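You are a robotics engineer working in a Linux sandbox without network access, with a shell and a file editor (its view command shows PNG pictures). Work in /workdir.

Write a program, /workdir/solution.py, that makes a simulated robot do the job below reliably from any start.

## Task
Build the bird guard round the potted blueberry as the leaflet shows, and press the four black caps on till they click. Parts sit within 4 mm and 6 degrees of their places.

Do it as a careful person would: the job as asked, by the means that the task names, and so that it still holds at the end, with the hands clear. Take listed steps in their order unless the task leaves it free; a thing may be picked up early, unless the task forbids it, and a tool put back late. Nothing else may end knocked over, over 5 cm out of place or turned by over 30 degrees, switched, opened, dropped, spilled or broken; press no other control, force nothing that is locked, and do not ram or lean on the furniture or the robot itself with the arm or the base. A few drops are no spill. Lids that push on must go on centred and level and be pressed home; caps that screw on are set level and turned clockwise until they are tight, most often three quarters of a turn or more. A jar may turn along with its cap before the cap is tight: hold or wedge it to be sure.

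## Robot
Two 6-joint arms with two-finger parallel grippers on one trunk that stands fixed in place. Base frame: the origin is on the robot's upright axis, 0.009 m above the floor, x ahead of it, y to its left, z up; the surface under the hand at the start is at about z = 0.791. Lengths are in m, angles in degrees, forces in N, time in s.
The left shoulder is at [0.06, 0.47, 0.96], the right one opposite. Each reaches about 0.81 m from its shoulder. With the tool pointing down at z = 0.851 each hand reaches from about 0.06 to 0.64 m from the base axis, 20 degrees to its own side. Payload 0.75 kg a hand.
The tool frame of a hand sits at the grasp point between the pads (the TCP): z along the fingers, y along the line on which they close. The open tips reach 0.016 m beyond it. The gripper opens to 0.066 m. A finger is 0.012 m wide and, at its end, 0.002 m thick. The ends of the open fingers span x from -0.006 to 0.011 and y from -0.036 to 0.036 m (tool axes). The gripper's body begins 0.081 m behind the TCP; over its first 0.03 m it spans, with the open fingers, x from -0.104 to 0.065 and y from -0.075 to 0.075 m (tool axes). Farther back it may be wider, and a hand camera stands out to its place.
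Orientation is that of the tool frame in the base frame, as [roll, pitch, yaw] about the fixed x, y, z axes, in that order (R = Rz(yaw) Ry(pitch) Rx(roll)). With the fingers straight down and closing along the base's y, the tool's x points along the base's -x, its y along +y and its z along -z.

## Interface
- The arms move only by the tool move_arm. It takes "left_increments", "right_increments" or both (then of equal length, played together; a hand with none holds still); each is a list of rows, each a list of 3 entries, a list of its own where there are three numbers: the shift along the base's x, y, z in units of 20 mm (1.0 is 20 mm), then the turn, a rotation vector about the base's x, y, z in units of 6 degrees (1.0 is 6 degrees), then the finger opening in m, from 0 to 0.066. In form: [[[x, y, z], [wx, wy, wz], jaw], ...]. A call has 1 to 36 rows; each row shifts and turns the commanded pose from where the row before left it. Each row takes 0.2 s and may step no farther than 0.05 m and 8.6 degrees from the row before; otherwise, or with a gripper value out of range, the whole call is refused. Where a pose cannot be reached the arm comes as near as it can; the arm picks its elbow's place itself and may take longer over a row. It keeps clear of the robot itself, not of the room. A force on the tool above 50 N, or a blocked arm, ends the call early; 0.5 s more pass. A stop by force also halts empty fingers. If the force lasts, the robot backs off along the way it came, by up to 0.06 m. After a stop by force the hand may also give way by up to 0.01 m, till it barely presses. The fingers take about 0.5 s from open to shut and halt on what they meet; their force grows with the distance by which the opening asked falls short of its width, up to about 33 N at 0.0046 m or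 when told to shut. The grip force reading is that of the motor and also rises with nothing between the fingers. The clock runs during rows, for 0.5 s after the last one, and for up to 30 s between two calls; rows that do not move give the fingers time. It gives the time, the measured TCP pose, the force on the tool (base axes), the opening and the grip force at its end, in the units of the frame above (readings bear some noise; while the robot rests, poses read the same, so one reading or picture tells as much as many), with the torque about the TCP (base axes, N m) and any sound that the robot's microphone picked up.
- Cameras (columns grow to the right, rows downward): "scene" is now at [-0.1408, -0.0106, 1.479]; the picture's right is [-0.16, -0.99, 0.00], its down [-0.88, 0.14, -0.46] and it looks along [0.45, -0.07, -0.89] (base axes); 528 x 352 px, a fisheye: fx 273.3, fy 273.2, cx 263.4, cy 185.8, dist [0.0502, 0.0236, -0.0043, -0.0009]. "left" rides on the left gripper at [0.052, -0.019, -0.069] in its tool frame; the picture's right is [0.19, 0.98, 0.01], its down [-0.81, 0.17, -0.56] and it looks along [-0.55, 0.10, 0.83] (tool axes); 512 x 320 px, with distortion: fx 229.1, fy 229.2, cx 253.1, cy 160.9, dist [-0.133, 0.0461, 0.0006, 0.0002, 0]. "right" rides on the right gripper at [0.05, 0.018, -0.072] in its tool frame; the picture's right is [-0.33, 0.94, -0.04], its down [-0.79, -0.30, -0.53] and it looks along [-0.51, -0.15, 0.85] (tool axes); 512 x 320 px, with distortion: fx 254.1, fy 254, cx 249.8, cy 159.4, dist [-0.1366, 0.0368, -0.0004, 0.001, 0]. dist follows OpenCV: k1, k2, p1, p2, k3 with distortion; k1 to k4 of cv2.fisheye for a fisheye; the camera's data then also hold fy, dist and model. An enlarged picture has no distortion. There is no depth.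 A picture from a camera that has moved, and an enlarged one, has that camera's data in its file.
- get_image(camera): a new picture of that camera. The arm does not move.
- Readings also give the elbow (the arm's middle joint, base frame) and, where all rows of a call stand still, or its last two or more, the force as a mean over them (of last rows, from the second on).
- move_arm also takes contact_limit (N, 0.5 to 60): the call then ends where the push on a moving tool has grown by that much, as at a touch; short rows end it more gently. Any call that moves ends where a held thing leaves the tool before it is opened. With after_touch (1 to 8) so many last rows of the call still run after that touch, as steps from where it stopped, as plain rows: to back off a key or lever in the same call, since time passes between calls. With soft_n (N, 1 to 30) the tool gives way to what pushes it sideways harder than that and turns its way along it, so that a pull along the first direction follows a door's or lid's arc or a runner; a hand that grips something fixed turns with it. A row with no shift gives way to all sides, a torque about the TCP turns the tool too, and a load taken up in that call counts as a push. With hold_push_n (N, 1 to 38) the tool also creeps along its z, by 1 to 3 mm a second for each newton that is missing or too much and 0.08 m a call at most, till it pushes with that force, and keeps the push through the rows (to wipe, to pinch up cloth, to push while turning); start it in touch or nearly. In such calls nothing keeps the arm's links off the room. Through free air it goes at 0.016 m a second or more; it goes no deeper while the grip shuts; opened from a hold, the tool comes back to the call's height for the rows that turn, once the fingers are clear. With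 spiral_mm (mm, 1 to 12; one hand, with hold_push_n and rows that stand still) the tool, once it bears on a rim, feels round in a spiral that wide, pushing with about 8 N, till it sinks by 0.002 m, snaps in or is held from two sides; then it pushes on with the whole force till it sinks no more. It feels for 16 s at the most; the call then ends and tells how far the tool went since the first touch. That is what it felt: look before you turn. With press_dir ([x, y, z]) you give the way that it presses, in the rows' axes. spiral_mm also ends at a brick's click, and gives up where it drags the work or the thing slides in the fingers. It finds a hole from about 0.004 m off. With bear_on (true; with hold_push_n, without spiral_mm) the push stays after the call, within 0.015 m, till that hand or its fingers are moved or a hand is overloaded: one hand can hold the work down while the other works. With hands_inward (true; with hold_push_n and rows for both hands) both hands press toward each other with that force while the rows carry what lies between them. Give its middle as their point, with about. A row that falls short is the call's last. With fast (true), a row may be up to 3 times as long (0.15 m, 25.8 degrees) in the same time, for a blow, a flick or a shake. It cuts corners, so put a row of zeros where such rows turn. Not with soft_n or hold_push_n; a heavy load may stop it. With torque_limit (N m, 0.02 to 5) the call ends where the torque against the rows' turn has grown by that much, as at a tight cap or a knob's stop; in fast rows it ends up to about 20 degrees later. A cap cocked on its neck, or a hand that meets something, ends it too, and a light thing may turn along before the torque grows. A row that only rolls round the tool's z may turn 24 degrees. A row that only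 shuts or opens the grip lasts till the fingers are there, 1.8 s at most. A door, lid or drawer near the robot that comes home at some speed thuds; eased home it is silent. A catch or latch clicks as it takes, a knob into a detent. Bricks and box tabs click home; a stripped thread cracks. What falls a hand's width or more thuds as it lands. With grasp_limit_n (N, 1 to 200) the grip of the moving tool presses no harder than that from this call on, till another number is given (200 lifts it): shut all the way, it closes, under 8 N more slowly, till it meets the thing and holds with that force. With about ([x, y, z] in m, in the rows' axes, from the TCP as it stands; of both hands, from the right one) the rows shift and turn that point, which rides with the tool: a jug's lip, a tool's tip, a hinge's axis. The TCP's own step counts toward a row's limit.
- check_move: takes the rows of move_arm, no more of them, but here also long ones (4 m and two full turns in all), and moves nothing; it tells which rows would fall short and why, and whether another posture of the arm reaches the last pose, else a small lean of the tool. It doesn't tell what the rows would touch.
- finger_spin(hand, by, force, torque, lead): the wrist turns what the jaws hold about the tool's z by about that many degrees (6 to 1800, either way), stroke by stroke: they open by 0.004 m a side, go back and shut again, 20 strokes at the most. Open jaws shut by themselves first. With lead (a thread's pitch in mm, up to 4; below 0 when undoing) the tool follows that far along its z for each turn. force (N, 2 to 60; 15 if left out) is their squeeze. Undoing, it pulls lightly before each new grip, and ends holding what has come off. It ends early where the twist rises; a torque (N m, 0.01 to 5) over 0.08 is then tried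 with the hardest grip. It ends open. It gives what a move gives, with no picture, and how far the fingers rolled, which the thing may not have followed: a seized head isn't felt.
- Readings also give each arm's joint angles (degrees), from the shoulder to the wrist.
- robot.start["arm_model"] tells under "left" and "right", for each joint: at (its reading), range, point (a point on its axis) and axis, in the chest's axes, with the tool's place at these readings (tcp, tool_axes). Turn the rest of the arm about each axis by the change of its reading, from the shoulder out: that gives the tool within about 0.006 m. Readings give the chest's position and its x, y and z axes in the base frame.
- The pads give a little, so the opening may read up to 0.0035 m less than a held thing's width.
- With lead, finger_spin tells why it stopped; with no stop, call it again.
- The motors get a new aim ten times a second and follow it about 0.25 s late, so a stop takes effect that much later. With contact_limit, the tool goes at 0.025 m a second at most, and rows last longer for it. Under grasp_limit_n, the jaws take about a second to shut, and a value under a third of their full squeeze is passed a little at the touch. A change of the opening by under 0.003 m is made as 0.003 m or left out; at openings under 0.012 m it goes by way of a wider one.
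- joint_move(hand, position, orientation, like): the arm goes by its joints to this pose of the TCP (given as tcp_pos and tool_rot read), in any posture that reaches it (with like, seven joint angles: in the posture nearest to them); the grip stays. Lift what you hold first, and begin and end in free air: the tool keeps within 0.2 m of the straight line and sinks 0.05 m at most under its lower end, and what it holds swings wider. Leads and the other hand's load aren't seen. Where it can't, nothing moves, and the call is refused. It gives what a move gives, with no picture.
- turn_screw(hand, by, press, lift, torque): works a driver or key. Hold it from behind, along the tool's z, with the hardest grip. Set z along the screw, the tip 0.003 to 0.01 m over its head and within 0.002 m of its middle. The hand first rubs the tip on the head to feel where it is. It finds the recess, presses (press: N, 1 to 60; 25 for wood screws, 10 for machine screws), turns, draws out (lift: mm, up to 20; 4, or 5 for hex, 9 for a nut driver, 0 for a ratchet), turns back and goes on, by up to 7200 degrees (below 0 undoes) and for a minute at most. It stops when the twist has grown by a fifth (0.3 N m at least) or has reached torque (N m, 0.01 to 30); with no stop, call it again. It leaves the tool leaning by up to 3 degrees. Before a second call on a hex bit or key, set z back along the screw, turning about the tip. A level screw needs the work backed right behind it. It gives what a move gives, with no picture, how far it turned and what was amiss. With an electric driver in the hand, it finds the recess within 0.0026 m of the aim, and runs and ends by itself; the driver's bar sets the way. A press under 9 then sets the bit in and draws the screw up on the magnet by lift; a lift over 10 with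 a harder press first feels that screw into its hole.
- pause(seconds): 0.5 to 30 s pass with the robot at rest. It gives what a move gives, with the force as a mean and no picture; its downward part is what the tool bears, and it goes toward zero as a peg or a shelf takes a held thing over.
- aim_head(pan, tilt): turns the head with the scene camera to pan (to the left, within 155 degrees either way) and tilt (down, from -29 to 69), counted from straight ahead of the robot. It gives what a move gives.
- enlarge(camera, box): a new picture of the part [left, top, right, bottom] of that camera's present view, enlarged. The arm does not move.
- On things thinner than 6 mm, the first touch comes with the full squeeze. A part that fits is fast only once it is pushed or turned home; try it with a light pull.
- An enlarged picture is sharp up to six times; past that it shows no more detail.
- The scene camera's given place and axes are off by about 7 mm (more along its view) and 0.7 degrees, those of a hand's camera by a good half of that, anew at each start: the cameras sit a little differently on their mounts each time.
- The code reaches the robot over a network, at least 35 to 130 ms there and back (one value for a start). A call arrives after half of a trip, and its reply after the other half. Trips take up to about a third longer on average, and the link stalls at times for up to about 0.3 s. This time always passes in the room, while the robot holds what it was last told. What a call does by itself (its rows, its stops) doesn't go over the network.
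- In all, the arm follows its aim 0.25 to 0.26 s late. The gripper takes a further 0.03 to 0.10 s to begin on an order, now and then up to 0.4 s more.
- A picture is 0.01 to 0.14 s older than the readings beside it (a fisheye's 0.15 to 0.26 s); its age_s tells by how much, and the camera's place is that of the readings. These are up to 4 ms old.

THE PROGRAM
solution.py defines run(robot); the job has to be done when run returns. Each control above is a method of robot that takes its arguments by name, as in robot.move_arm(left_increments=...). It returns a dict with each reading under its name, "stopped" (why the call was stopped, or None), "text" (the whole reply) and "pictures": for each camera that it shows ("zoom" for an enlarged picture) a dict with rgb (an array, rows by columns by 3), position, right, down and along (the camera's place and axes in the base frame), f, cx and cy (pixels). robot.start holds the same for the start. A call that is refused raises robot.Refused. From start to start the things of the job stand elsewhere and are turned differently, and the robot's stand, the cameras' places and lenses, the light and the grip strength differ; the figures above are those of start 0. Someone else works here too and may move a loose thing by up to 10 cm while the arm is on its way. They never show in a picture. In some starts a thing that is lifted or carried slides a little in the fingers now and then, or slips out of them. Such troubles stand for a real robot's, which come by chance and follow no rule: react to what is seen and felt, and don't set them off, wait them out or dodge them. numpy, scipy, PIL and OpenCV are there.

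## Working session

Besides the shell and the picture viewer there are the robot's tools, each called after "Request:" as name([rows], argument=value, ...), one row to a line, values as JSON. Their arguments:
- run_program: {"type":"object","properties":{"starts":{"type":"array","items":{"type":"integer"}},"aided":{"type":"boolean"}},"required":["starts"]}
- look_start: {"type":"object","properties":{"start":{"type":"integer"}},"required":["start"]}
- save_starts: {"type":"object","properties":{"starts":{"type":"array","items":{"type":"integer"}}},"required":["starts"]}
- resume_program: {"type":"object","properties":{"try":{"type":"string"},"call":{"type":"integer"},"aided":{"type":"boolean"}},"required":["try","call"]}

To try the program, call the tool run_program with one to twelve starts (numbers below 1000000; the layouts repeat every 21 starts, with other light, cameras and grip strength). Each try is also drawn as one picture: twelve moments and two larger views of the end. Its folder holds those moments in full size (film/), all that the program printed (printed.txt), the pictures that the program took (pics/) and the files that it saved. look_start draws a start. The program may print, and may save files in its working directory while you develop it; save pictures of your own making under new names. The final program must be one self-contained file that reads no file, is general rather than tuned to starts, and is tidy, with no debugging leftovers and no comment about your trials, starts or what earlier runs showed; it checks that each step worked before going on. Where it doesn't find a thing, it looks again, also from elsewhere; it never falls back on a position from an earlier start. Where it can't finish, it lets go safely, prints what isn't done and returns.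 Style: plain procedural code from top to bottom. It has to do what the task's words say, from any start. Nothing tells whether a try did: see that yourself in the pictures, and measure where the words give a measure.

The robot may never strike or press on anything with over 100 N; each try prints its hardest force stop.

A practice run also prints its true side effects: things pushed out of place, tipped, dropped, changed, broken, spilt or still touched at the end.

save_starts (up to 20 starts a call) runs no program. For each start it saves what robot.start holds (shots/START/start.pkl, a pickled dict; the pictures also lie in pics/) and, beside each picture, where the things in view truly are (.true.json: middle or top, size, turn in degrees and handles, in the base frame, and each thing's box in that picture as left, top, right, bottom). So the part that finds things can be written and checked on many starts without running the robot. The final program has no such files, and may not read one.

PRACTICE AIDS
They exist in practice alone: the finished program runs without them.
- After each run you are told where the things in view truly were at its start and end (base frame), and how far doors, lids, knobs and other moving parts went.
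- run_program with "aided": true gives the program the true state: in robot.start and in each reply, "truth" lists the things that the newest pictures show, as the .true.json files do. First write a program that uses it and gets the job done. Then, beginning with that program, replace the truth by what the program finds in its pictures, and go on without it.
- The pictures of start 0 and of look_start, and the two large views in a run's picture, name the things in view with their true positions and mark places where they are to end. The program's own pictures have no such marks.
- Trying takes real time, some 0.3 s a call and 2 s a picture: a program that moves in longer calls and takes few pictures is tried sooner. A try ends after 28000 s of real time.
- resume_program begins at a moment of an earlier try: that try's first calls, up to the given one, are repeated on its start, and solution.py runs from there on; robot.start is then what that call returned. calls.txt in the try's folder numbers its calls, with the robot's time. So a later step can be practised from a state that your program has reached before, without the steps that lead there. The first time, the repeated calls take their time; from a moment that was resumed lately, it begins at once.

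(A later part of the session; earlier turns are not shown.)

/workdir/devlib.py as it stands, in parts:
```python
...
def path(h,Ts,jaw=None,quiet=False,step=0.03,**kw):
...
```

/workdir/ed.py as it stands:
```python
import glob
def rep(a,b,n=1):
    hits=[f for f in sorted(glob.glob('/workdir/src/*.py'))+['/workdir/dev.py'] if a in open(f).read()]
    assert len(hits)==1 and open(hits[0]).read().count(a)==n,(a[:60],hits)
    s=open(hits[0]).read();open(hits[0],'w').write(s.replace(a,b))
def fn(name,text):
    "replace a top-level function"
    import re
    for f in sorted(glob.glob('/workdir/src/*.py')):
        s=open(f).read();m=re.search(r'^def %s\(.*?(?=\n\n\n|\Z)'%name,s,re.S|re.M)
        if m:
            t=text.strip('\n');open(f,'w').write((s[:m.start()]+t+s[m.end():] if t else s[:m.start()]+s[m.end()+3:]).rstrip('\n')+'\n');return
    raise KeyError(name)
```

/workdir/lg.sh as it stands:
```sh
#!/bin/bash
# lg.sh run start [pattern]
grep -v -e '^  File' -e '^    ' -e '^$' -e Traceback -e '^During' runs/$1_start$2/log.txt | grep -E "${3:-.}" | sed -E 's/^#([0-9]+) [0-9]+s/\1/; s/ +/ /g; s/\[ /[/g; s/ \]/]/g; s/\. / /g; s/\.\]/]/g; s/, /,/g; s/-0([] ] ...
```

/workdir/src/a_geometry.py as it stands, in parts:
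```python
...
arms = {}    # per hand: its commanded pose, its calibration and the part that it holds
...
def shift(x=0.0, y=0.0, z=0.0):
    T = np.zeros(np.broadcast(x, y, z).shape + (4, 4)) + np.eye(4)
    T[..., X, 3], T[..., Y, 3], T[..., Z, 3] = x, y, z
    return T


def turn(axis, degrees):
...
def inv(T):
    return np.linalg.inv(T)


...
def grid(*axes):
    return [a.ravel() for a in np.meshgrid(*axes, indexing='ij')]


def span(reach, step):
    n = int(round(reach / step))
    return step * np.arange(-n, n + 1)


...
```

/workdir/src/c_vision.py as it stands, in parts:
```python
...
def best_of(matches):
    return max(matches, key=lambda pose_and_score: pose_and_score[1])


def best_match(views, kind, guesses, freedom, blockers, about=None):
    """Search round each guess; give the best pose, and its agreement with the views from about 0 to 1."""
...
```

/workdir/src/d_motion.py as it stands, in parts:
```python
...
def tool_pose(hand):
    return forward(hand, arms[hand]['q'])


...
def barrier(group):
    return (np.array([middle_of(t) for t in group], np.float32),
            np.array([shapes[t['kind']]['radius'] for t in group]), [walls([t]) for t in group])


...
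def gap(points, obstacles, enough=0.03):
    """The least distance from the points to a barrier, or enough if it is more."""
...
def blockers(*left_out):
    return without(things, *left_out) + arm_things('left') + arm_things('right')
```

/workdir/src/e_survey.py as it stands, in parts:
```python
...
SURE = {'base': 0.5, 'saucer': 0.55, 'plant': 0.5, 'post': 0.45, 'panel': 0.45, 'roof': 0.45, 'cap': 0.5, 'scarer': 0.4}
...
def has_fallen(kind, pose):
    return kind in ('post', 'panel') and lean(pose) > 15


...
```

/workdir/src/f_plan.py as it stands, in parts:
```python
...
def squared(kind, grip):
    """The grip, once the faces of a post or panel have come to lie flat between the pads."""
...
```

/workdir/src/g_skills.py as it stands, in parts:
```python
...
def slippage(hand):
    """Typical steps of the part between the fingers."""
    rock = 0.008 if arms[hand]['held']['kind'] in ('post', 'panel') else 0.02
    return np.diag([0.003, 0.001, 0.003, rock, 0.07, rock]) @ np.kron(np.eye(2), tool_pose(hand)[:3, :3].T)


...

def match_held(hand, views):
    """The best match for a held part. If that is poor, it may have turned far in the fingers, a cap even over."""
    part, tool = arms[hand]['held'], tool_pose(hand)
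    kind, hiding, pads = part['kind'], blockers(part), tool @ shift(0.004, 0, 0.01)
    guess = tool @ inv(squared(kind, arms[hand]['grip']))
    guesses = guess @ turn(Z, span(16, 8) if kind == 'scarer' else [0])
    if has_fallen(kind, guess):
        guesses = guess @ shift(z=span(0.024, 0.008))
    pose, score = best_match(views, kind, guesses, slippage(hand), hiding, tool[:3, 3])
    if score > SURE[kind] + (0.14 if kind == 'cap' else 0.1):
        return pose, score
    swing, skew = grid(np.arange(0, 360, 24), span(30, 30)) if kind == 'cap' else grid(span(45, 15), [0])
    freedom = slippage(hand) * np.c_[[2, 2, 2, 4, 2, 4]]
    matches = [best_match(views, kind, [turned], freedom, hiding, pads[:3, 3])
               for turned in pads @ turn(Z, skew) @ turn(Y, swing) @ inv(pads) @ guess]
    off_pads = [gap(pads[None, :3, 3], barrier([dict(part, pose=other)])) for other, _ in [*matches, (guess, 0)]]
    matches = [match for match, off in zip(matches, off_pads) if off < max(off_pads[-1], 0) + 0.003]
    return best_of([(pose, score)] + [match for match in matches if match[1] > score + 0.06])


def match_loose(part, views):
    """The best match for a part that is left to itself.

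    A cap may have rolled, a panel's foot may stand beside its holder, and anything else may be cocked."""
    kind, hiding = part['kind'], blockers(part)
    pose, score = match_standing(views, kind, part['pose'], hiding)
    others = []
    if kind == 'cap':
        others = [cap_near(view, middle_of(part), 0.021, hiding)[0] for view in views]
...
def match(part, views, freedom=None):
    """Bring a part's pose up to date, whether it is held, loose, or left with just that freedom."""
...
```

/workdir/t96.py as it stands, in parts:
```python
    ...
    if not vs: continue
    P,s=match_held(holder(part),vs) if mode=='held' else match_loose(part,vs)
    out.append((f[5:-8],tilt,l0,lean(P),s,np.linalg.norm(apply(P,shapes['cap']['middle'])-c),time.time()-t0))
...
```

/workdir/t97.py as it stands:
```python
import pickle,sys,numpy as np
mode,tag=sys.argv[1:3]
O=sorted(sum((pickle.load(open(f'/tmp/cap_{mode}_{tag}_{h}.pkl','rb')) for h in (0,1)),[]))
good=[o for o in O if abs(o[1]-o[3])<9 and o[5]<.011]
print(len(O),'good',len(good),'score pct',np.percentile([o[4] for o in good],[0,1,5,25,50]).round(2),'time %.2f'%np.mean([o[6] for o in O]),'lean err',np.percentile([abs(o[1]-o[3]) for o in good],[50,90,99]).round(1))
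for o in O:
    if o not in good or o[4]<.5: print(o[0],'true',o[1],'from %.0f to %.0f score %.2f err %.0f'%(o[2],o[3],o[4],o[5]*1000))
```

```bash
cd /workdir && sed -n 1,66p src/c_vision.py; sed -n 1,12p src/e_survey.py; sed -n 95,336p src/e_survey.py; cat off.py
```

```text
# ---------------------------------------------------------------- pictures

def given_pose(picture):
    T = shift(*picture['position'])
    U, _, V = np.linalg.svd(np.transpose([picture['right'], picture['down'], picture['along']]))
    T[:3, :3] = U @ V
    return T


def camera_pose(camera):
    if camera == 'scene':
        return state['head error'] @ given_pose(state['lens']['scene'])
    return tool_pose(camera) @ arms[camera]['mount']


def lens_pixels(camera, eye, points):
    """Where points fall in the camera's plain picture; those outside it are left out."""
    lens = state['lens'][camera]
    P = apply(inv(eye), points)
    P = P[(P[:, Z] > 0.02) & (np.hypot(P[:, X], P[:, Y]) < 1.7 * P[:, Z])]
    r = np.hypot(P[:, X], P[:, Y]) / P[:, Z] + 1e-9
    a = np.arctan(r) if lens.get('model') == 'fisheye' else r
    stretch = a * (1 + lens['dist'][0] * a ** 2 + lens['dist'][1] * a ** 4) / r
    pixels = lens['f'] * P[:, :2] * (stretch / P[:, Z])[:, None] + [lens['cx'], lens['cy']]
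    return pixels[((pixels > 0) & (pixels < lens['rgb'].shape[1::-1])).all(1)]


def enlarged(camera, middle, half, distance):
    """A view of part of the camera's picture, no finer than half a millimetre a pixel at that distance."""
    box = [int(v) for v in (*(middle - half), *(middle + half))]
    picture = state['robot'].enlarge(camera=camera, box=box)['pictures']['zoom']
    shrink = min(1, distance / 0.00045 / picture['f'])
    image = cv2.resize(picture['rgb'].astype(np.float32), None, fx=shrink, fy=shrink, interpolation=cv2.INTER_AREA)
    return {'camera': camera, 'image': cv2.GaussianBlur(image, (0, 0), 0.7) + 20, 'f': picture['f'] * shrink,
            'centre': (np.array([picture['cx'], picture['cy']]) + 0.5) * shrink - 0.5,
            'play': np.repeat([0.0006, 0.003], 3) * (camera != 'scene'),
            'eye': state['head error'] @ given_pose(picture) if camera == 'scene' else camera_pose(camera)}


def snap(camera, points, margin=0.015):
    """An enlarged view of these points, or None if they lie outside the camera's picture."""
    lens, eye = state['lens'][camera], camera_pose(camera)
    pixels = lens_pixels(camera, eye, points)
    if len(pixels) < 0.15 * len(points):
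        return None
    size = np.array(lens['rgb'].shape[1::-1])
    distance = np.linalg.norm(np.mean(points, 0) - eye[:3, 3])
    half = np.minimum(np.maximum(np.ptp(pixels, axis=0) / 2 + margin * lens['f'] / distance, 40), size / 2)
    return enlarged(camera, np.clip((pixels.min(0) + pixels.max(0)) / 2, half, size - half), half, distance)


def overview():
    """One sharp view of the whole work space, blended from enlarged pictures."""
    lens = state['lens']['scene']
    whole = {'camera': 'scene', 'eye': camera_pose('scene'), 'f': 1200, 'centre': np.array([770, 470]), 'play': 0}
    total = np.full((940, 1540, 4), 1e-6, np.float32) * np.float32([200, 200, 200, 1])
    for offset in zip(*grid((-102, 0, 102), (-54, 48))):
        tile = enlarged('scene', np.add([lens['cx'], lens['cy']], offset), 58, 1)
        weight = np.outer(*[np.bartlett(n) for n in tile['image'].shape[:2]]).astype(np.float32)
        total += cv2.warpPerspective(np.dstack([tile['image'] * weight[..., None], weight]),
                                     projection(whole)[:, :3] @ inv(projection(tile)[:, :3]), total.shape[1::-1])
    whole['image'] = total[..., :3] / total[..., 3:]
    bench = np.percentile(whole['image'][300:800:4, ::4], 80, axis=(0, 1))
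    whole['white'] = np.float32(0.6 * bench + 0.4 * bench.mean())  # some of the bench's tint is its own
    return whole

# ---------------------------------------------------------------- finding the parts

COLOUR = {'base': 'green', 'panel': 'green', 'roof': 'green', 'saucer': 'red', 'scarer': 'red',
          'plant': 'black', 'cap': 'black', 'post': 'grey'}
FLAT = 'board', 'base', 'roof'  # things that a part can lie on
FALLEN = {'post': range(78, 103, 6), 'panel': range(25, 90, 12), 'cap': [83], 'scarer': [70]}  # tilts in degrees
COUNT = {'post': 4, 'panel': 4, 'cap': 4}
SURE = {'base': 0.5, 'saucer': 0.55, 'plant': 0.5, 'post': 0.45, 'panel': 0.45, 'roof': 0.45, 'cap': 0.5, 'scarer': 0.4}
SURE_OF_FALLEN = 0.64
FOLD = {'base': 90, 'post': 90, 'roof': 90, 'panel': 180, 'scarer': 60}  # the turn after which a part looks the same


    return distinct


def mm(length):
    """A length of the kit, from its drawing."""
    return np.multiply(length, state['scale'])


def guard():
    """The base and what has been built on it."""
    return [t for t in things if t.get('fitted')]


def loose(kind):
    return [t for t in things if t['kind'] == kind and not t.get('fitted')]


def holder(part):
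    return next((hand for hand, arm in arms.items() if arm['held'] is part), None)


def relief(trim=2):
    """A map in cells of 2 mm of the height of all that a part can lie on, trimmed all round by so many cells."""
    heights = np.full((900, 900), state['board']['pose'][Z, 3] - mm(BOARD_THICK), np.float32)
    solids = [apply(t['pose'], corners) for t in things for corners in shapes[t['kind']]['corners']
              if t['kind'] in FLAT and not holder(t)]
    for corners in sorted(solids, key=lambda c: c[:, Z].max()):
        cv2.fillConvexPoly(heights, cv2.convexHull(cell(corners)), corners[:, Z].max())
    return cv2.erode(heights, np.ones((2 * trim + 1,) * 2))


def cell(points):
    return np.clip(np.int32(points[..., :2] * 500 + 450), 0, 899)


def height_at(heights, points):
    cells = cell(points)
    return heights[cells[..., Y], cells[..., X]]


def resting(kind, stance, spots, heights):
    """The poses of a part that is lowered in this stance onto these spots."""
    centred = shift(*-apply(stance, shapes[kind]['middle'])) @ stance
    points = apply(centred, shapes[kind]['skin'][::len(shapes[kind]['skin']) // 80 + 1])
    floor = height_at(heights, np.float32(spots[:, None, :2]) + np.float32(points[:, :2]))
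    return shift(*spots[:, :2].T, (floor - points[:, Z]).max(1)) @ centred


def bench_spots(step):
    """A grid of places all over the board and the bench round it."""
    x, y = np.meshgrid(np.arange(-0.22, 0.3, step), np.arange(-0.47, 0.52, step))
    return apply(state['board']['pose'], np.dstack([x, y, 0 * x]))


def stances(kind):
    """The ways in which a part can stand."""
    return turn(Z, np.arange(0, FOLD.get(kind, 1), 15 if kind == 'post' else 4))


def lying(tilts, step):
    tilt, yaw = grid(tilts, np.arange(0, 360, step))
    return turn(Z, yaw) @ turn(Y, tilt)


def find_base(view):
    spots = shift(*grid(0.5 + span(0.2, 0.005), span(0.3, 0.005), [state['board height']]))
    guesses = sweep(view, coloured_field(view, 'base', []), 'base', (spots @ turn(Z, a) for a in span(44, 4)), 3)
    return best_match([view], 'base', guesses, leeway(8, 8, 0.3, 2), [])


def find_board(view, gauged=None):
    """Find the base and correct the scene camera by it, to level or to its gauged pose. Then find the board."""
    pose, _ = find_base(view)
    base = {'kind': 'base', 'pose': best_match([view], 'base', [pose], leeway(3, 3, 1, 1), [])[0], 'fitted': True}
    fit([view], [([base], leeway(15, 15, 2, 2))], [], (4, 3, 2, 2, 2, 2))
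    if rate([view], 'base', base['pose'][None], 1, [])[0] < 0.55:
        raise Setback('the base was not found')
    pose = upright(base['pose']) if gauged is None else gauged
    view['eye'], base['pose'] = pose @ inv(base['pose']) @ view['eye'], pose
    spots = shift(*pose[:3, 3]) @ shift(*grid(span(0.13, 0.004), span(0.13, 0.004)))
    guesses = sweep(view, edge_field(view, 3), 'board', (spots @ turn(Z, a) for a in span(16, 1)), 4)
    pose, score = best_match([view], 'board', guesses, leeway(3, 0, 0, 0.5), [base])
    if score < 0.3:
        raise Setback('the board was not found')
    state['head error'] = view['eye'] @ inv(given_pose(state['lens']['scene']))
    state['board'], state['board height'] = {'kind': 'board', 'pose': pose}, pose[Z, 3]
    state['room'] = [{'kind': 'stand', 'pose': np.eye(4)}, {'kind': 'bench', 'pose': pose}]
    things[:] = [base, state['board']]


def cap_spots(view, count):
    """The grey places at which the outline of a cap shows most clearly."""
    spots, middle = bench_spots(0.002), shapes['cap']['middle']
    spots[..., Z] = height_at(relief(), spots) + mm(13)
    mask = colour_mask(view, 'grey') * (1 - silhouette(view, [t for t in blockers() if t['kind'] not in FLAT]))
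    spots = spots[cv2.blur(cv2.remap(mask, np.float32(project(view, spots)), None, cv2.INTER_LINEAR), (9, 9)) > 0.5]
    batches = (shift(*spots.T) @ stance @ shift(*-middle) for stance in lying([0, *FALLEN['cap']], 15)[23:])
    distinct = []
    for pose in sweep(view, edge_field(view, 2), 'cap', batches, 30 * count):
        if all(np.linalg.norm(apply(pose, middle) - other) > 0.02 for other in distinct):
            distinct.append(apply(pose, middle))
    return distinct[:count]


def cap_near(view, spot, reach, hiding):
    """The best match for a cap that stands, lies or leans near this spot. It must also fill its outline."""
    eye, middle, found = view['eye'][:3, 3], shapes['cap']['middle'], []
    spots = shift(*spot) @ shift(*grid(span(reach, 0.0015), span(reach, 0.0015)))
    for family, count, handicap in ((stances('cap'), 1, 0.02), (lying(FALLEN['cap'], 12), 6, 0),
                                    (lying([62, 108], 12), 5, 0.07), (lying([126, 146, 175], 20), 4, 0.06)):
        for guess in sweep(view, edge_field(view, 1), 'cap', (spots @ s @ shift(*-middle) for s in family), count):
            pose, score = best_match([view], 'cap', [guess], leeway(1, 0.3, 2, 5), hiding)
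            found.append((pose, 0.35 * score + likeness(view, pose, hiding) - handicap))
    pose, score = best_of(found)
    along_ray = span(0.03, 0.001)[:, None] * unit(eye - apply(pose, middle))
    points = body({'kind': 'cap', 'pose': pose}) + along_ray[:, None]
    free = (points[..., Z] > height_at(relief(), points)).all(1)
    return shift(*along_ray[free.argmax()]) @ pose, score


def vacant(kind, pose):
    """Whether no known part of this kind is there already."""
    middle = apply(pose, shapes[kind]['middle'])
    return all(np.linalg.norm(middle - middle_of(t)) > 0.018 for t in things if t['kind'] == kind)


def has_room(kind, pose):
    """Whether a part could be there, next to the known things."""
    others = barrier(without(things, state['board']))
    return vacant(kind, pose) and gap(body({'kind': kind, 'pose': pose}), others) > -0.004


def credit(kind, pose, score):
    """A match counts for less each time that a part was sought there in vain."""
    middle = apply(pose, shapes[kind]['middle'])
    return score - 0.07 * sum(np.linalg.norm(middle - vain) < 0.015 for vain in state['in vain'])


def find_caps(view, former):
    """Find the loose caps; the longer one is missed, the less sure a match need be."""
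    spots = [apply(pose, shapes['cap']['middle']) for pose in former] + cap_spots(view, 12)
    found = [cap_near(view, spot, 0.0075, blockers()) for spot in spots]
    enough = 0.6 - 0.04 * min(state['searches'], 4)
    for pose, score in sorted(found, key=lambda result: -credit('cap', *result)):
        if missing('cap') and credit('cap', pose, score) > enough and has_room('cap', pose):
            things.append({'kind': 'cap', 'pose': pose, 'score': score})


def missing(kind):
    return COUNT.get(kind, 1) - sum(t['kind'] == kind for t in things)


def holder_poses(kind):
    yaws = range(0, FOLD[kind], 15) if kind == 'scarer' else [0]
    return [state['board']['pose'] @ shift(*mm(at)) @ turn(Z, yaw) for at in HOLDERS.get(kind, []) for yaw in yaws]


def stands_at(part, pose):
    """Whether a part is about upright in that place, or above it."""
    miss = (part['pose'] - pose)[:3, 3]
    return np.linalg.norm(miss[:2]) < 0.015 and miss[Z] > -0.01 and lean(part['pose']) < 30


def in_holder(part, pose):
    return np.all(np.abs(apply(inv(pose), part['pose'][:3, 3])) < [0.005, 0.03, 0.01]) and lean(part['pose']) < 30


def has_fallen(kind, pose):
    return kind in ('post', 'panel') and lean(pose) > 15


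def credible(view, kind, pose, score):
    """Whether a match for a fallen part is good, has its colour, and is neither mostly hidden nor seen edge on."""
    eye, points = view['eye'][:3, 3], body({'kind': kind, 'pose': pose})
    pixels, _, inside = draw_edges(view, pose, outline(view, kind, pose, blockers()))
    columns, rows = np.int32(pixels[inside]).T
    edge_on = kind == 'panel' and abs(unit(pose[:3, 3] - eye) @ pose[:3, X]) < 0.25
    coloured = cv2.dilate(colour_mask(view, COLOUR[kind]), None)[rows, columns].sum() > 0.52 * len(rows)
    return (score > SURE_OF_FALLEN - 0.04 and coloured and not edge_on and has_room(kind, pose)
            and np.mean(hidden(eye, points, blockers())) < 0.85)


def find_parts(view, kind, former=()):
    """Find the loose parts of a kind: where they were, in the board's holders, or anywhere on the bench."""
    if kind == 'cap':
        return find_caps(view, former)
    likely = [(pose, 0) for pose in former] + [(pose, 0.1) for pose in holder_poses(kind)]
    spots, heights, least = bench_spots(0.004).reshape(-1, 3), relief(), SURE[kind] + 0.05
    spots = spots[framed(view, spots)]

    def rated(guess, bonus=0):
        pose, score = match_standing([view], kind, guess, blockers())
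        return pose, credit(kind, pose, score + bonus)

    def anywhere(family, *variety):
        field = coloured_field(view, kind, without(things, state['board']))
        guesses = sweep(view, field, kind, (resting(kind, stance, spots, heights) for stance in family), *variety)
        matches = [rated(guess) for guess in guesses if has_room(kind, guess)]
        return [match for match in matches if not has_fallen(kind, match[0]) or credible(view, kind, *match)]

    for number in range(missing(kind), 0, -1):
        pose, score = best_of([(None, least)] + [rated(*guess) for guess in likely if vacant(kind, guess[0])])
        if score <= 0.72:
            pose, score = best_of([(pose, score)] + anywhere(stances(kind), 5))
        if score <= (0.72 if number == 1 and kind in state['upset'] else least):
            for tilt in FALLEN.get(kind, []):
                pose, score = best_of([(pose, score)] + anywhere(lying([tilt], 4), 14, 0.05))
        if pose is None:
            return
        things.append({'kind': kind, 'pose': pose, 'score': score})


def survey(view):
    """Find the loose parts afresh, but for those that stay out of sight behind the guard."""
    former = [t for t in without(things, state['board'], *guard()) if not t.get('clicked')
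              and (t.get('lost') or np.mean(hidden(view['eye'][:3, 3], body(t), guard())) < 0.5)]
    things[:] = without(things, *former)
    state['in vain'] += [middle_of(t) for t in former if t.get('lost')]
    state['upset'] |= {t['kind'] for t in former if t.get('lost')}
    for kind in ('saucer', 'plant', 'roof', 'post', 'panel', 'scarer', 'cap'):
        find_parts(view, kind, [t['pose'] for t in former if t['kind'] == kind])


def depth_leeway(pose):
    """Typical steps of a fallen part, chiefly those that the head can hardly see: in distance and in slope."""
    ray, axis = unit(pose[:3, 3] - camera_pose('scene')[:3, 3]), pose[:3, Z]
    directions = np.kron(np.eye(2), [ray, axis, unit(np.cross(ray, axis))])
    return np.diag([0.008, 0.004, 0.0015, 0.015, 0.07, 0.1]) @ directions


def match_standing(views, kind, guess, hiding):
    """The best match for a part that stands or lies by itself about there. A panel may rock on its foot."""
    if has_fallen(kind, guess):
        return best_match(views, kind, [guess] * 3, depth_leeway(guess), hiding)
    if kind == 'panel':
        freedom = np.diag([0.001, 0.003, 0.0004, 0.002, 0.04, 0.015]) @ np.kron(np.eye(2), guess[:3, :3].T)
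        return best_match(views, kind, [guess], freedom, hiding, guess[:3, 3])
    freedom = leeway(2.5, *{'cap': (1, 5, 8), 'post': (0.5, 0.3, 6)}.get(kind, (0.7, 0.3, 2)))
    return best_match(views, kind, [guess], freedom, hiding)


# ---------------------------------------------------------------- calibration
"offline harness"
import glob,pickle,time,sys,os
for f in sorted(glob.glob('/workdir/src/[a-z]_*.py')): exec(compile(open(f).read(),f,'exec'))
state.update({'upset':set(),'in vain':[],'searches':0,'keep high':False});np.set_printoptions(precision=2,suppress=True,linewidth=170)
class Replay:
    def __init__(s,L): s.L=L;s.i=0
    def enlarge(s,camera,box):
        u=(box[0]+box[2])/2;v=(box[1]+box[3])/2
        return {'pictures':{'zoom':s.L[1+int(round((u-160)/102))+3*(v>180)]['pic']}}
def load(n):
    L=[l for l in pickle.load(open(f'runs/014_start{n}/log.pkl','rb')) if l['tag']!='move']
    state.update({'robot':Replay(L),'lens':{'scene':L[0]['pic']},'head error':np.eye(4)}); things.clear()
    T=[]
    for l in L:
        for t in l['truth']:
            if not any(t['name']==o['name'] and t['centre']==o['centre'] for o in T): T.append(t)
    return T
def tile(ims,cols):
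    W=max(i.shape[1] for i in ims);rows=[]
    for r in range(0,len(ims),cols):
        row=np.zeros((max(i.shape[0] for i in ims[r:r+cols]),W*cols,3),np.uint8)
        for k,i in enumerate(ims[r:r+cols]): row[:i.shape[0],k*W:k*W+i.shape[1]]=i
        rows.append(row)
    return np.vstack(rows)
def bgr(v): return np.clip(v['image'][...,::-1]-20,0,255).astype(np.uint8)
NS=[0,2,3,7,13,16,18,33]
def overlay(v,ths,blockers=(),sc=1,im=None,gain=1.3):
    if im is None: im=cv2.resize((255*(bgr(v)/255.)**(1/gain)).astype(np.uint8),None,fx=sc,fy=sc,interpolation=cv2.INTER_CUBIC)
    for t in ths:
        if not len(shapes[t['kind']]['edges']): continue
        p,n,i=draw_edges(v,t['pose'],outline(v,t['kind'],t['pose'],[b for b in blockers if b is not t]));p,n=p[i],n[i]
        if not len(p): continue
        o,w=nearest_edges(v,p,n,2)
        for a,oo,ww in zip(p,o,w): cv2.circle(im,tuple(np.round(((a+.5)*sc-.5)*8).astype(int).tolist()),7,(0,255,255) if ww>0 and abs(oo)<1 else (0,0,255),-1,cv2.LINE_AA,3)
    return im
NAME={'base':'guard base','post':'grooved post','panel':'mesh panel','roof':'mesh roof','saucer':'little saucer','plant':'potted blueberry','scarer':'bird scarer','cap':'post cap'}
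def fake_arms(n=4):
    s=pickle.load(open(f'shots/{n}/start.pkl','rb'))
    for hand in SIDE:
        mount=inv(read_pose(s,hand))@given_pose(s['pictures'][hand])
        arms[hand]={'shoulder':shift(*shoulder(hand)),'offsets':np.zeros(6),'flex':np.zeros(6),'given mount':mount,'mount':mount,'jaw':OPEN,'held':None,'q':REST.copy(),'width':OPEN}
    draw_robot()
exec(open('truth.py').read().replace('def things','def tthings').replace(' things(m)',' tthings(m)'))
def world(n):
    "things from the truth of layout n"
    c,z,yaw,k,R,T=frame(n);draw_kit(k/1000);state['board height']=z
    B=shift(*c,z)@turn(Z,yaw);state['board']={'kind':'board','pose':B@shift(-mm(37.5))}
    things[:]=[{'kind':'base','pose':B,'fitted':True},state['board']]
    state['room'] = [{'kind': 'stand', 'pose': np.eye(4)}, {'kind': 'bench', 'pose': state['board']['pose']}]
    for kind in HOLDERS:
        for x,y in HOLDERS[kind]: things.append({'kind':kind,'pose':state['board']['pose']@shift(mm(x),mm(y))})
    for kind in('saucer','plant','roof','cap'):
        seen=[]
        for t in T:
            if t['name']==NAME[kind] and not any(np.linalg.norm(np.subtract(t['centre'],s)[:2])<.012 for s in seen) and len(seen)<COUNT.get(kind,1):
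                seen.append(t['centre']);p=np.array(t['centre']);P=shift(p[0],p[1],floor_height(p))
                things.append({'kind':kind,'pose':P@(LYING[chance.integers(24)] if kind=='cap' else turn(Z,yaw))})
def gs(T): return 't%.0f h%.0f'%(180-lean(T),heading(T[:3,2]))
def ck(run,n,c):
    (s,a,t),lens,step,args=pickle.load(open(f'runs/{run}_start{n}/ck/{c}.pkl','rb'))
    state.update(s,lens=lens);arms.update({h:dict({'slipped':False},**x) for h,x in a.items()});things[:]=t;draw_robot();draw_kit(state['scale']);return args
LEV=pickle.load(open('/workdir/lev.pkl','rb'))
def dump(path):
    (s,a,t),vs,part,T=pickle.load(open(path,'rb'))
    state.update(s);arms.update({h:dict({'slipped':False},**x) for h,x in a.items()});things[:]=t;draw_robot();draw_kit(state['scale'])
    M,P=LEV.get(path.split('runs/')[1].split('/')[0],(np.eye(4),state['board']['pose']));state['board']['pose']=P
    for v in vs:
        if v['camera']=='scene': v['eye']=M@v['eye']
        if 'white' in v and int(path.split('runs/')[1][:3])<=20: v['white']=np.float32(.6*v['white']+.4*v['white'].mean())
    return [dict({'play':np.repeat([0.0006, 0.003], 3)*(v['camera']!='scene'),**v},image=cv2.imdecode(v['image'],1).astype(np.float32)+20) for v in vs],part,T
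def md(d): return np.r_[d[:3] * 1000, np.degrees(d[3:])].round(1)
def floor_height(p): return float(height_at(relief(),np.array(p)))
def crop(v,t,r=32,sc=2):
    p=np.clip(project(v,middle_of(t)).astype(int),r,np.array(v['image'].shape[1::-1])-r);w={k:v[k] for k in('camera','f','eye')}
    w.update(image=v['image'][p[1]-r:p[1]+r,p[0]-r:p[0]+r],centre=v['centre']-p+r);return overlay(w,[t],things,sc,gain=1.6)
def label(im,s): cv2.putText(im,s,(1,11),0,.38,(255,255,0),1,cv2.LINE_AA);return im
LYING=shift(z=.0125)@lying([83],15)@shift(z=-.0165)
def astray(kind): return [part for part in loose(kind) if not any(in_holder(part, pose) for pose in holder_poses(kind))]
```

```bash
cd /workdir && cat src/f_plan.py; ./lg.sh 040 228 'Setback|Stopped' | head -20; ./lg.sh 040 233 'Setback|Stopped' | head
```

```text
# ---------------------------------------------------------------- choosing grips

# In mm: a part's width between the jaws, by how much they open wider, and how far it sinks into its seat.
WIDTH = {'base': 35.5, 'saucer': 2, 'plant': 53.8, 'post': 22.2, 'panel': 3.8, 'roof': 20.4, 'cap': 25.5, 'scarer': 51}
SPARE = {'base': 16, 'saucer': 11, 'plant': 14, 'post': 18, 'panel': 13, 'roof': 18, 'cap': 12, 'scarer': 15}
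DEPTH = {'base': 0, 'saucer': 26, 'plant': 23, 'post': 26, 'panel': 163, 'roof': 21, 'cap': 16, 'scarer': 27}
DETOUR = 1.5  # the cost of a hand-over or of putting a part down on the way
HOPELESS = 8
REACH = 0.745  # the farthest from a shoulder that a cap can well be picked up


def pointing(tilt, bearing=0):
    """The tool, tilted from straight down toward that bearing."""
    return turn(Z, bearing) @ turn(Y, 180 - np.asarray(tilt))


def square_grips(kind):
    """Tool poses in the part's frame that close squarely on it, each with a cost."""
    if kind == 'base':
        tilt, side = grid((0, 15, 30, 45), (-1, 1))
        return shift(0, side * mm(72), mm(30)) @ pointing(tilt), tilt / 200
    if kind == 'saucer':
        tilt, side = grid((0, 12, 24, 35, 45), (-1, 1))
        wall = shift(0, side * mm(32.3), mm(14.5)) @ turn(X, -15 * side)
        return wall @ pointing(tilt) @ shift(-0.003, 0, -0.01), (tilt / 50) ** 2
    if kind == 'plant':
        tilt = np.arange(44, 70, 4)
        return shift(z=mm(53)) @ pointing(tilt), 0.0 * tilt
    if kind == 'post':
        tilt, height, back = grid((25, 35, 45, 55, 65, 75), (75, 100, 125, 155), (0, 0.009))
        return shift(z=mm(height)) @ pointing(tilt) @ shift(z=-back), height / 400 + 100 * back
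    if kind == 'panel':
        tilt, offset = grid(np.arange(15, 90, 10), (-36, -18, 0, 18, 36, 56))
        return shift(0, -mm(offset), mm(PANEL_TOP - 5)) @ pointing(tilt, 90) @ shift(-0.002, 0, -0.005), \
            (offset / 90) ** 2
    if kind == 'roof':
        tilt, bearing = grid((10, 20, 30, 38, 45, 50), np.arange(0, 90, 15))
        return shift(z=mm(21)) @ pointing(tilt, bearing) @ shift(-0.003, 0, -0.005), (tilt / 80) ** 2
    if kind == 'scarer':
        tilt, bearing = grid(np.arange(20, 75, 8), np.arange(0, 60, 15))
        return shift(z=mm(64)) @ pointing(tilt, bearing) @ shift(-0.003, 0, 0.002), 0.0 * tilt
    tilt = np.arange(15, 170, 10)
    return shift(z=mm(21)) @ pointing(tilt) @ shift(-0.004, 0, -0.01), ((tilt - 40) / 110) ** 2


def grips(part):
    """The square grips and, at a higher cost, askew ones for a part that is hard to get at."""
    kind, fallen = part['kind'], has_fallen(part['kind'], part['pose'])
    square, costs = square_grips(kind)
    if kind == 'post' and fallen:
        tilt, height, back = grid(np.arange(45, 150, 15), (15, 35, 60, 85, 110, 140), (0.002, 0.008))
        askew, extra = shift(z=mm(height)) @ pointing(tilt) @ shift(z=-back), 100 * back + abs(height - 75) / 50 - 2
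    elif kind == 'panel' and fallen:
        skew, tilt, offset = grid(span(45, 15), (0, 25, 50), span(36, 36))
        askew = shift(0, mm(offset), mm(PANEL_TOP - 7)) @ turn(Y, skew) @ pointing(tilt, 90) @ shift(-0.002, 0, -0.009)
        extra = abs(skew) / 30
    elif kind == 'panel':
        askew, extra = np.concatenate([square @ turn(X, angle) for angle in (-6, 6)]), np.tile(costs, 2)
    elif kind == 'cap':
        skew, tilt = grid(span(90, 15), np.arange(-175, 180, 7))
        height = mm(np.where(abs(skew) > 30, 15.5, 21))
        askew, extra = shift(z=height) @ turn(X, skew) @ pointing(tilt) @ shift(-0.004, 0, -0.012), abs(skew) / 60
    else:
        return square, costs
    return np.concatenate([square, askew]), np.r_[costs, extra + 2.5]


def squared(kind, grip):
    """The grip, once the faces of a post or panel have come to lie flat between the pads."""
    if kind not in ('post', 'panel'):
        return grip
    M = inv(grip)
    normal = M[:3, X if kind == 'panel' else np.abs(M[Y, :2]).argmax()]
    swing = unit(np.cross(normal, [0, normal[Y], 0])) * np.arccos(min(abs(normal[Y]), 1))
    M = shift(z=0.009) @ nudge(np.eye(4), [0, 0, 0, *swing]) @ shift(z=-0.009) @ M
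    return inv(shift(y=-M[Y, 3]) @ M)


def breadth(kind, grip):
    """How wide a part is between the jaws."""
    if kind == 'cap':
        points = apply(inv(grip), shapes[kind]['skin'])
        return 2 * np.abs(points[np.abs(points[:, X] - 0.004) < 0.016, Y]).max(initial=mm(12))
    return mm(WIDTH[kind]) + 0.016 * np.hypot(grip[X, X], grip[X, Z]) * (kind == 'panel')


def jaw_gap(kind, grip):
    """The opening with which the jaws go round a part, or let it go."""
    return min(breadth(kind, grip) + mm(SPARE[kind]), OPEN)


def turned_over(kind, angle):
    middle = shapes[kind]['middle']
    return shift(*middle) @ turn(X, angle) @ shift(*-middle)


def twins(kind, pose):
    """The poses that a part's symmetry makes the same. Either end of a panel that lies flat may pass for its top."""
    if kind not in FOLD and lean(pose) > 20:
        pose = pose @ turn(Z, heading(pose[Z]))
    poses = pose @ turn(Z, np.arange(0, 360, FOLD.get(kind, 10)))
    return np.concatenate([poses, poses @ turned_over(kind, 180)]) if kind == 'panel' and lean(pose) > 75 else poses


def drawn_back(kind, tool):
    """Where the open hand is clear of the part."""
    if kind == 'panel':
        return tool @ shift(0.03 * tool[..., Z, X], 0, 0.03 * tool[..., Z, Z] - 0.02)
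    return tool @ shift(z=-0.05)


def effort(hand, kind, tools, lift):
    """The strain of reaching these tool poses, and of lifting from them."""
    q = np.array([inverse(hand, T) for T in
                  (drawn_back(kind, tools), tools, shift(z=lift / 2) @ tools, shift(z=lift) @ tools)])
    return strain(q).max(0) + (np.abs(np.diff(q, axis=0)).max((0, -1)) / 40) ** 4


def clearance(moving, points, obstacles):
    return min(gap(cloud(moving), obstacles, 0.02), gap(points, barrier(moving), 0.02))


def crowding(hand, kind, pose, grip, lift, points, obstacles):
    """The cost of how near the arm comes to things as it takes a part from this pose, or leaves it there."""
    tool, part = pose @ grip, [{'kind': kind, 'pose': pose}]
    back, up = drawn_back(kind, tool), min(lift, 0.04)
    wide, shut = jaw_gap(kind, grip), mm(WIDTH[kind])
    fingers, palm = 0.02, 0.004 + clearance(gripper_things(hand, tool, shut)[2:], cloud(part), barrier(part))
    for T, opening in ((tool, shut), (tool, wide), (nudge(tool, between(tool, back) / 2), wide), (back, wide),
                       (shift(z=up / 2) @ tool, shut), (shift(z=up) @ tool, shut)):
        moving = gripper_things(hand, T, opening)
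        fingers = min(fingers, clearance(moving[:2], points, obstacles))
        palm = min(palm, clearance(moving[2:], points, obstacles))
        if fingers < -0.001 or palm < 0.0005:
            return np.inf
    forearms = [arm_things(hand, q, wide)[-1] for q in inverse(hand, np.array([tool, back]))]
    if gap(cloud(forearms), obstacles) < 0:
        return np.inf
    tight = np.maximum(0, [1 - fingers / 0.007, 1.2 - palm / 0.014])
    return np.sum(tight ** 2 + tight ** 8)


def off_the_floor(hand, tools, opening, heights):
    """A quick test of which tool poses keep the fingertips and the camera above the bench and board."""
    marks = np.vstack([block((-3, 11), (-1, 1), [16]) * [0.001, opening / 2 + 0.002, 0.001],
                       arms[hand]['mount'][:3, 3] + [0.02, 0, 0]])
    points = marks @ tools[:, :3, :3].transpose(0, 2, 1) + tools[:, None, :3, 3]
    return (points[..., Z] > height_at(heights, points)).all(1)


def reach_costs(hand, part, grip, poses, lifts, heights):
    """The cost of holding a part in each of these poses, if nothing stands in the way."""
    kind, tools, costs = part['kind'], poses @ grip, np.full(len(poses), np.inf)
    fallen = has_fallen(kind, part['pose'])
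    sound = (tools[:, Z, Z] < 0.1) & (np.abs(tools[:, Z, Y]) < (0.95 if fallen else 0.4))
    if kind == 'cap' or fallen:
        sound &= off_the_floor(hand, tools, jaw_gap(kind, grip), heights)
    costs[sound] = effort(hand, kind, tools[sound], np.broadcast_to(lifts, len(poses))[sound])
    if holder(part) == hand:
        costs += np.abs(inverse(hand, tools) - arms[hand]['q']).max(-1) / 500
    return costs


def appraise(hand, part, grip, stops, points, obstacles, heights):
    """Ever closer lower bounds on the cost of a trip with this grip. The last one comes with a pose for each stop."""
    kind, tables, trip = part['kind'], [], []
    grips_at_stops = [grip] + [squared(kind, grip)] * (len(stops) - 1)
    for (poses, lifts, extra), grip in zip(stops, grips_at_stops):
        tables.append(extra + reach_costs(hand, part, grip, poses, lifts, heights))
        yield sum(table.min() for table in tables), None
    for table, (poses, lifts, _), grip in zip(tables, stops, grips_at_stops):
        checked = set()
        while (best := table.argmin()) not in checked:
            checked.add(best)
            lift = np.broadcast_to(lifts, len(poses))[best]
            table[best] += crowding(hand, kind, poses[best], grip, lift, points, obstacles)
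            yield sum(table.min() for table in tables), None
        trip.append(poses[best])
    yield sum(table.min() for table in tables), trip


def cheapest(hand, part, choice, stops, limit=HOPELESS + 4):
    """The best grip of a choice for a trip. A stop offers poses for the part, their lifts and their costs.

    Gives the cost, the grip's number and a pose for each stop."""
    scene = cloud(without(things, part)), barrier(surroundings(part)), relief(0)
    appraisals = [appraise(hand, part, grip, stops, *scene) for grip in choice[0]]
    bounds, trips = np.zeros(len(appraisals)), {}
    for _ in range(12000):
        g = (choice[1] + bounds).argmin()
        if choice[1][g] + bounds[g] > limit:
            break
        if trips.get(g):
            return choice[1][g] + bounds[g], g, trips[g]
        bounds[g], trips[g] = next(appraisals[g])
    return np.inf, g, None


def depth(kind, seat):
    """How far a part sinks into a seat, which may also be one of the board's holders."""
    return mm(DEPTH[kind] if seat[Z, 3] > state['board height'] + 0.003 else HOLDER_TOP)


def seat_stop(kind, seat):
    """Deep in its seat, a part may be let go a little early, where the posts leave the hand no room."""
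    poses = twins(kind, seat)
    number, early = grid(range(len(poses)), np.arange(0, depth(kind, seat) / 3.6, 0.01))
    return shift(z=early) @ poses[number], depth(kind, seat) + 0.012 - early, early / 0.03


def hand_over_plans(hand, part, seat, choice, fetch):
    """Ways to pass the part in the air to the other hand, which takes it from the opposite side."""
    kind, taker = part['kind'], OTHER[hand]
    second, second_costs = square_grips(kind)
    pitches = (0, 25, 50) if kind == 'post' and has_fallen(kind, part['pose']) else [0]
    x, y, z, yaw, pitch = grid((0.22, 0.28, 0.34), span(0.08, 0.08), (0.1, 0.16), np.arange(0, 360, 90), pitches)
    meetings = shift(x, y, z + state['board height']) @ turn(Z, yaw) @ turn(Y, pitch)
    opening = jaw_gap(kind, second[0])
    givers = [gripper_things(hand, squared(kind, grip), opening) for grip in choice[0]]
    found = 0
    while found < 4 and np.isfinite(second_costs).sum() > len(second) / 2:
        onward, s, _ = cheapest(taker, part, (second, second_costs), [seat_stop(kind, seat)], HOPELESS)
        if onward == np.inf:  # then the part has to be handed back, to a better grip
            onward, s, _ = cheapest(taker, part, (second, second_costs), [(meetings, 0, HOPELESS)])
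        second_costs[s] = np.inf
        opposite = turn(Z, 180) @ second[s]
        other = gripper_things(taker, opposite, opening)
        room = np.array([clearance(giver, cloud(other), barrier(other)) for giver in givers])
        costs = choice[1] + np.where(room < 0.005, np.inf, (1 - room / 0.02) ** 2)
        cost, g, poses = cheapest(hand, part, (choice[0], costs),
                                  fetch + [(meetings, 0, effort(taker, kind, meetings @ opposite, 0))])
        found += cost < np.inf or onward == np.inf
        yield {'cost': cost + onward + DETOUR, 'way': 'hand over', 'hand': hand, 'grip': choice[0][g], 'poses': poses,
               'next grip': second[s]}


def free_spots(part):
    """Places on the board before the base where there is room to put the part down."""
    x, y = grid((-115, -85), span(240, 60))
    spots = apply(state['board']['pose'], mm(np.c_[x, y, 0 * x]))
    obstacles = barrier(without(things, part, state['board']))
    room = np.array([gap(spot[None] + [0, 0, 0.01], obstacles, 0.1) for spot in spots])
    return spots[room > min(0.05, 0.9 * room.max())]


def put_down_plans(hand, part, seat, choice, fetch):
    """Ways to put the part down so that it can be taken up with a better grip, or by the other hand."""
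    kind, spots = part['kind'], free_spots(part)
    grip, costs = square_grips(kind)
    ways = lying([0, *FALLEN[kind]], 30)[11:] if kind == 'cap' else stances(kind)[::2]
    poses = np.array([twins(kind, pose) for stance in ways for pose in resting(kind, stance, spots, relief())])
    tools = poses[:, :, None] @ grip
    sound = (tools[..., Z, Z] < -0.6) & (np.abs(tools[..., Z, Y]) < (0.05 if kind == 'cap' else 0.4))
    hope = np.full(len(poses), np.inf)
    for taker in SIDE:
        seating = [cheapest(taker, part, (g[None], c[None]), [seat_stop(kind, seat)])[0] for g, c in zip(grip, costs)]
        taking = np.where(sound, strain(inverse(taker, tools)), np.inf)
        hope = np.minimum(hope, (taking + np.minimum(seating, HOPELESS)).min((1, 2)))
    for _ in range(4):
        stop = poses.reshape(-1, 4, 4), 0.03, np.repeat(hope, poses.shape[1])
        cost, g, trip = cheapest(hand, part, choice, fetch + [stop], 2 * HOPELESS)
        if cost == np.inf:
            return
        chosen = np.abs(poses - trip[-1]).max((2, 3)).min(1).argmin()
        stops = [(poses[chosen], 0.035, 0), seat_stop(kind, seat)]
        onward = min(HOPELESS + 4, *(cheapest(taker, part, (grip, costs), stops)[0] for taker in SIDE))
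        yield {'cost': cost - hope[chosen] + onward + DETOUR, 'way': 'put down', 'hand': hand, 'grip': choice[0][g],
               'poses': trip}
        if onward < hope[chosen] + 1.5:
            return
        hope[chosen] = onward


def headroom(part, seat):
    """How far a part has to be lifted to be free."""
    miss = seat[:3, 3] - part['pose'][:3, 3]
    if has_fallen(part['kind'], part['pose']):
        return max(0.035, state['board height'] + mm(PANEL_TOP + 15) - middle_of(part)[Z])
    return max(0.035, (miss[Z] + depth(part['kind'], seat) + 0.012) * (np.linalg.norm(miss[:2]) < 0.025))


def strays(kind):
    """The parts that are out of their holders, as far as a hand can get at them."""
    return [part for part in loose(kind)
            if kind in HOLDERS and not any(in_holder(part, pose) for pose in holder_poses(kind))
            and any(cheapest(hand, part, grips(part), [(twins(kind, part['pose']), 0.035, 0)])[2] for hand in SIDE)]


def options(hand, part, lift):
    """The grips that a hand may choose from, and the stop at which it fetches the part unless it has it."""
    if holder(part):
        return (arms[hand]['grip'][None], np.zeros(1)), []
    return grips(part), [(twins(part['kind'], part['pose']), lift, 0)]


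def plan(parts, seat):
    """The best next trip for one of these parts toward the seat."""
    trips = [(hand, part, seat, *options(hand, part, headroom(part, seat)))
             for part in parts for hand in SIDE if holder(part) in (hand, None)]
    plans, trips = [], [trip for trip in trips if not trip[4] or cheapest(*trip[:2], *trip[3:])[0] < np.inf]
    for hand, part, _, choice, fetch in trips:
        cost, g, poses = cheapest(hand, part, choice, fetch + [seat_stop(part['kind'], seat)])
        plans.append({'cost': cost, 'way': 'seat', 'hand': hand, 'grip': choice[0][g], 'poses': poses, 'part': part})
    if plans and min(p['cost'] for p in plans) > DETOUR + 0.7:
        for trip in trips:
            detours = hand_over_plans if trip[1]['kind'] in ('post', 'panel') else put_down_plans
            plans += [dict(p, part=trip[1]) for p in detours(*trip)]
    if not plans or min(p['cost'] for p in plans) == np.inf:
        for part in parts:
            part['lost'] = not holder(part)
        raise Setback(f"no hand can take the {parts[0]['kind']} to its place")
    return min(plans, key=lambda p: p['cost'])


def remoteness(point):
    return min(np.linalg.norm(point - shoulder(hand)) for hand in SIDE)


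def raking_plans(hand, panel, cap, radius=0.25):
    """Ways to swing a panel like a door, upright and just above the bench, so that it pushes the cap nearer."""
    spot, obstacles = np.r_[middle_of(cap)[:2], body(cap)[:, Z].min() + 0.007], barrier(surroundings(panel, cap))
    choice, fetch = options(hand, panel, 0.035)
    for bearing, way in zip(*grid(heading(spot - shoulder(hand)) + span(45, 3), (-1, 1))):
        hinges = shift(*spot) @ turn(Z, bearing) @ shift(-radius) @ turn(Z, way * np.linspace(-7, 33, 11))
        swing = hinges @ shift(radius + 0.02 - mm(PANEL_HALF)) @ turn(Z, -90)
        gain = remoteness(spot) - remoteness(apply(hinges[-1], [radius, 0, 0]))
        room = gap(cloud([dict(panel, pose=pose) for pose in swing]), obstacles)
        if gain > 0.03 and room > -0.006:
            cost, g, poses = cheapest(hand, panel, choice, fetch + [(pose[None], 0.035, 0) for pose in swing[::5]])
            if poses:
                yield {'cost': cost - 40 * gain - 200 * room, 'hand': hand, 'grip': choice[0][g], 'poses': poses,
                       'part': panel, 'swing': swing}


def seats():
    """Each part's pose on the base in the leaflet's order, the far ones first."""
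    corners = [(PITCH, PITCH), (PITCH, -PITCH), (-PITCH, -PITCH), (-PITCH, PITCH)]
    roof = BASE_FLOOR + POST_SHOULDER
    order = [('saucer', 0, 0, BASE_FLOOR, 0), ('plant', 0, 0, BASE_FLOOR + SAUCER_FLOOR, 0)]
    order += [('post', x, y, BASE_FLOOR, 0) for x, y in corners]
    order += [('panel', PITCH, 0, BASE_TOP, yaw) for yaw in (0, -90, 90, 180)]
    order += [('roof', 0, 0, roof, 0)] + [('cap', x, y, roof + ROOF_PLATE, 0) for x, y in corners]
    order += [('scarer', 0, 0, roof + ROOF_PLATE, 0)]
    return [(kind, turn(Z, yaw) @ shift(*mm([x, y, z]))) for kind, x, y, z, yaw in order]


def best_stand():
    """The pose near its present one in which the arms best get the panels into all sides of the base."""
    base, (grip, costs) = things[0], square_grips('panel')
    posts = [{'kind': kind, 'pose': base['pose'] @ seat} for kind, seat in seats() if kind == 'post']
    sides = [seat_stop(kind, base['pose'] @ seat) for kind, seat in seats() if kind == 'panel']
    scene = cloud(posts), barrier(posts)
    costs = costs[:, None] + [[crowding('left', 'panel', pose, g, 0, *scene) for pose in sides[0][0]] for g in grip]
    obstacles = barrier(without(things, base, state['board']))
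    x, y, yaw = grid(span(0.03, 0.015)[:3], span(0.03, 0.015), span(24, 8))
    best = np.inf, base['pose']
    for pose, distance, angle in zip(shift(x, y) @ base['pose'] @ turn(Z, yaw), np.hypot(x, y), np.abs(yaw)):
        moved = distance + angle > 0
        if distance < 0.035 and (not moved or gap(body({'kind': 'base', 'pose': pose}), obstacles) > 0.012):
            cost = moved + 10 * distance + (angle / 22) ** 3
            for poses, lifts, extra in sides:
                tools = pose @ inv(base['pose']) @ poses @ grip[:, None]
                efforts = [effort(hand, 'panel', tools, lifts) for hand in SIDE]
                cost += min(HOPELESS, (costs + extra + efforts).min())
            best = min(best, (cost, pose), key=lambda pair: pair[0])
    return best[1]
<run_path>.Setback: no hand can take the cap to its place
<run_path>.Setback: no hand can take the cap to its place
```

```bash
cd /workdir && cp -r src old/src_041pre && python3 - <<'EOF'
import sys; sys.path.insert(0,'/workdir')
from ed import *
fn('match_held','''
def match_held(hand, views):
    """The best match for a held part. If that is poor, it may have turned far in the fingers, a cap even over.

    Or the cameras disagree; then the hand's own one counts."""
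    part, tool = arms[hand]['held'], tool_pose(hand)
    kind, hiding, pads = part['kind'], blockers(part), tool @ shift(0.004, 0, 0.01)
    guess = tool @ inv(squared(kind, arms[hand]['grip']))
    guesses = guess @ turn(Z, span(16, 8) if kind == 'scarer' else [0])
    if has_fallen(kind, guess):
        guesses = guess @ shift(z=span(0.024, 0.008))
    pose, score = best_match(views, kind, guesses, slippage(hand), hiding, tool[:3, 3])
    if score > SURE[kind] + (0.14 if kind == 'cap' else 0.1):
        return pose, score
    swing, skew = grid(np.arange(0, 360, 24), span(30, 30)) if kind == 'cap' else grid(span(45, 15), [0])
    freedom = slippage(hand) * np.c_[[2, 2, 2, 4, 2, 4]]
    matches = [best_match(views, kind, [turned], freedom, hiding, pads[:3, 3])
               for turned in pads @ turn(Z, skew) @ turn(Y, swing) @ inv(pads) @ guess]
    off_pads = [gap(pads[None, :3, 3], barrier([dict(part, pose=other)])) for other, _ in [*matches, (guess, 0)]]
    matches = [match for match, off in zip(matches, off_pads) if off < max(off_pads[-1], 0) + 0.003]
    enough = max(score + 0.06, SURE_OF_TURNED_CAP * (kind == 'cap'))
    pose, score = best_of([(pose, score)] + [match for match in matches if match[1] > enough])
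    if score > SURE[kind]:
        return pose, score
    own = [view for view in views if view['camera'] == hand]
    other, better = best_match(own, kind, guesses, slippage(hand), hiding, tool[:3, 3])
    return best_of([(pose, score), (other, better - 0.15)])
''')
rep("SURE_OF_FALLEN = 0.64\n","SURE_OF_FALLEN, SURE_OF_TURNED_CAP = 0.64, 0.58\n")
EOF
python3 t96.py held 0 c & python3 t96.py held 1 c; wait; python3 t97.py held c; python3 t97.py held b
```

```text
147 good 144 score pct [0.48 0.54 0.59 0.66 0.72] time 2.33 lean err [0.5 2.3 3.3]
026_start101/o/0571 true 3 from 0 to 0 score 0.48 err 3
040_start229/o/0514 true 13 from 1 to 1 score 0.78 err 3
040_start229/o/0519 true 13 from 0 to 0 score 0.66 err 2
040_start229/o/0524 true 13 from 0 to 1 score 0.68 err 3
147 good 143 score pct [0.45 0.48 0.58 0.66 0.72] time 2.47 lean err [0.5 2.3 5.4]
026_start101/o/0571 true 3 from 0 to 2 score 0.45 err 4
026_start87/o/0565 true 1 from 0 to 0 score 0.49 err 2
028_start117/o/0556 true 1 from 0 to 2 score 0.48 err 5
040_start228/o/0533 true 1 from 0 to 137 score 0.46 err 4
040_start229/o/0514 true 13 from 1 to 1 score 0.78 err 3
040_start229/o/0519 true 13 from 0 to 1 score 0.67 err 2
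040_start229/o/0524 true 13 from 0 to 1 score 0.68 err 3
```

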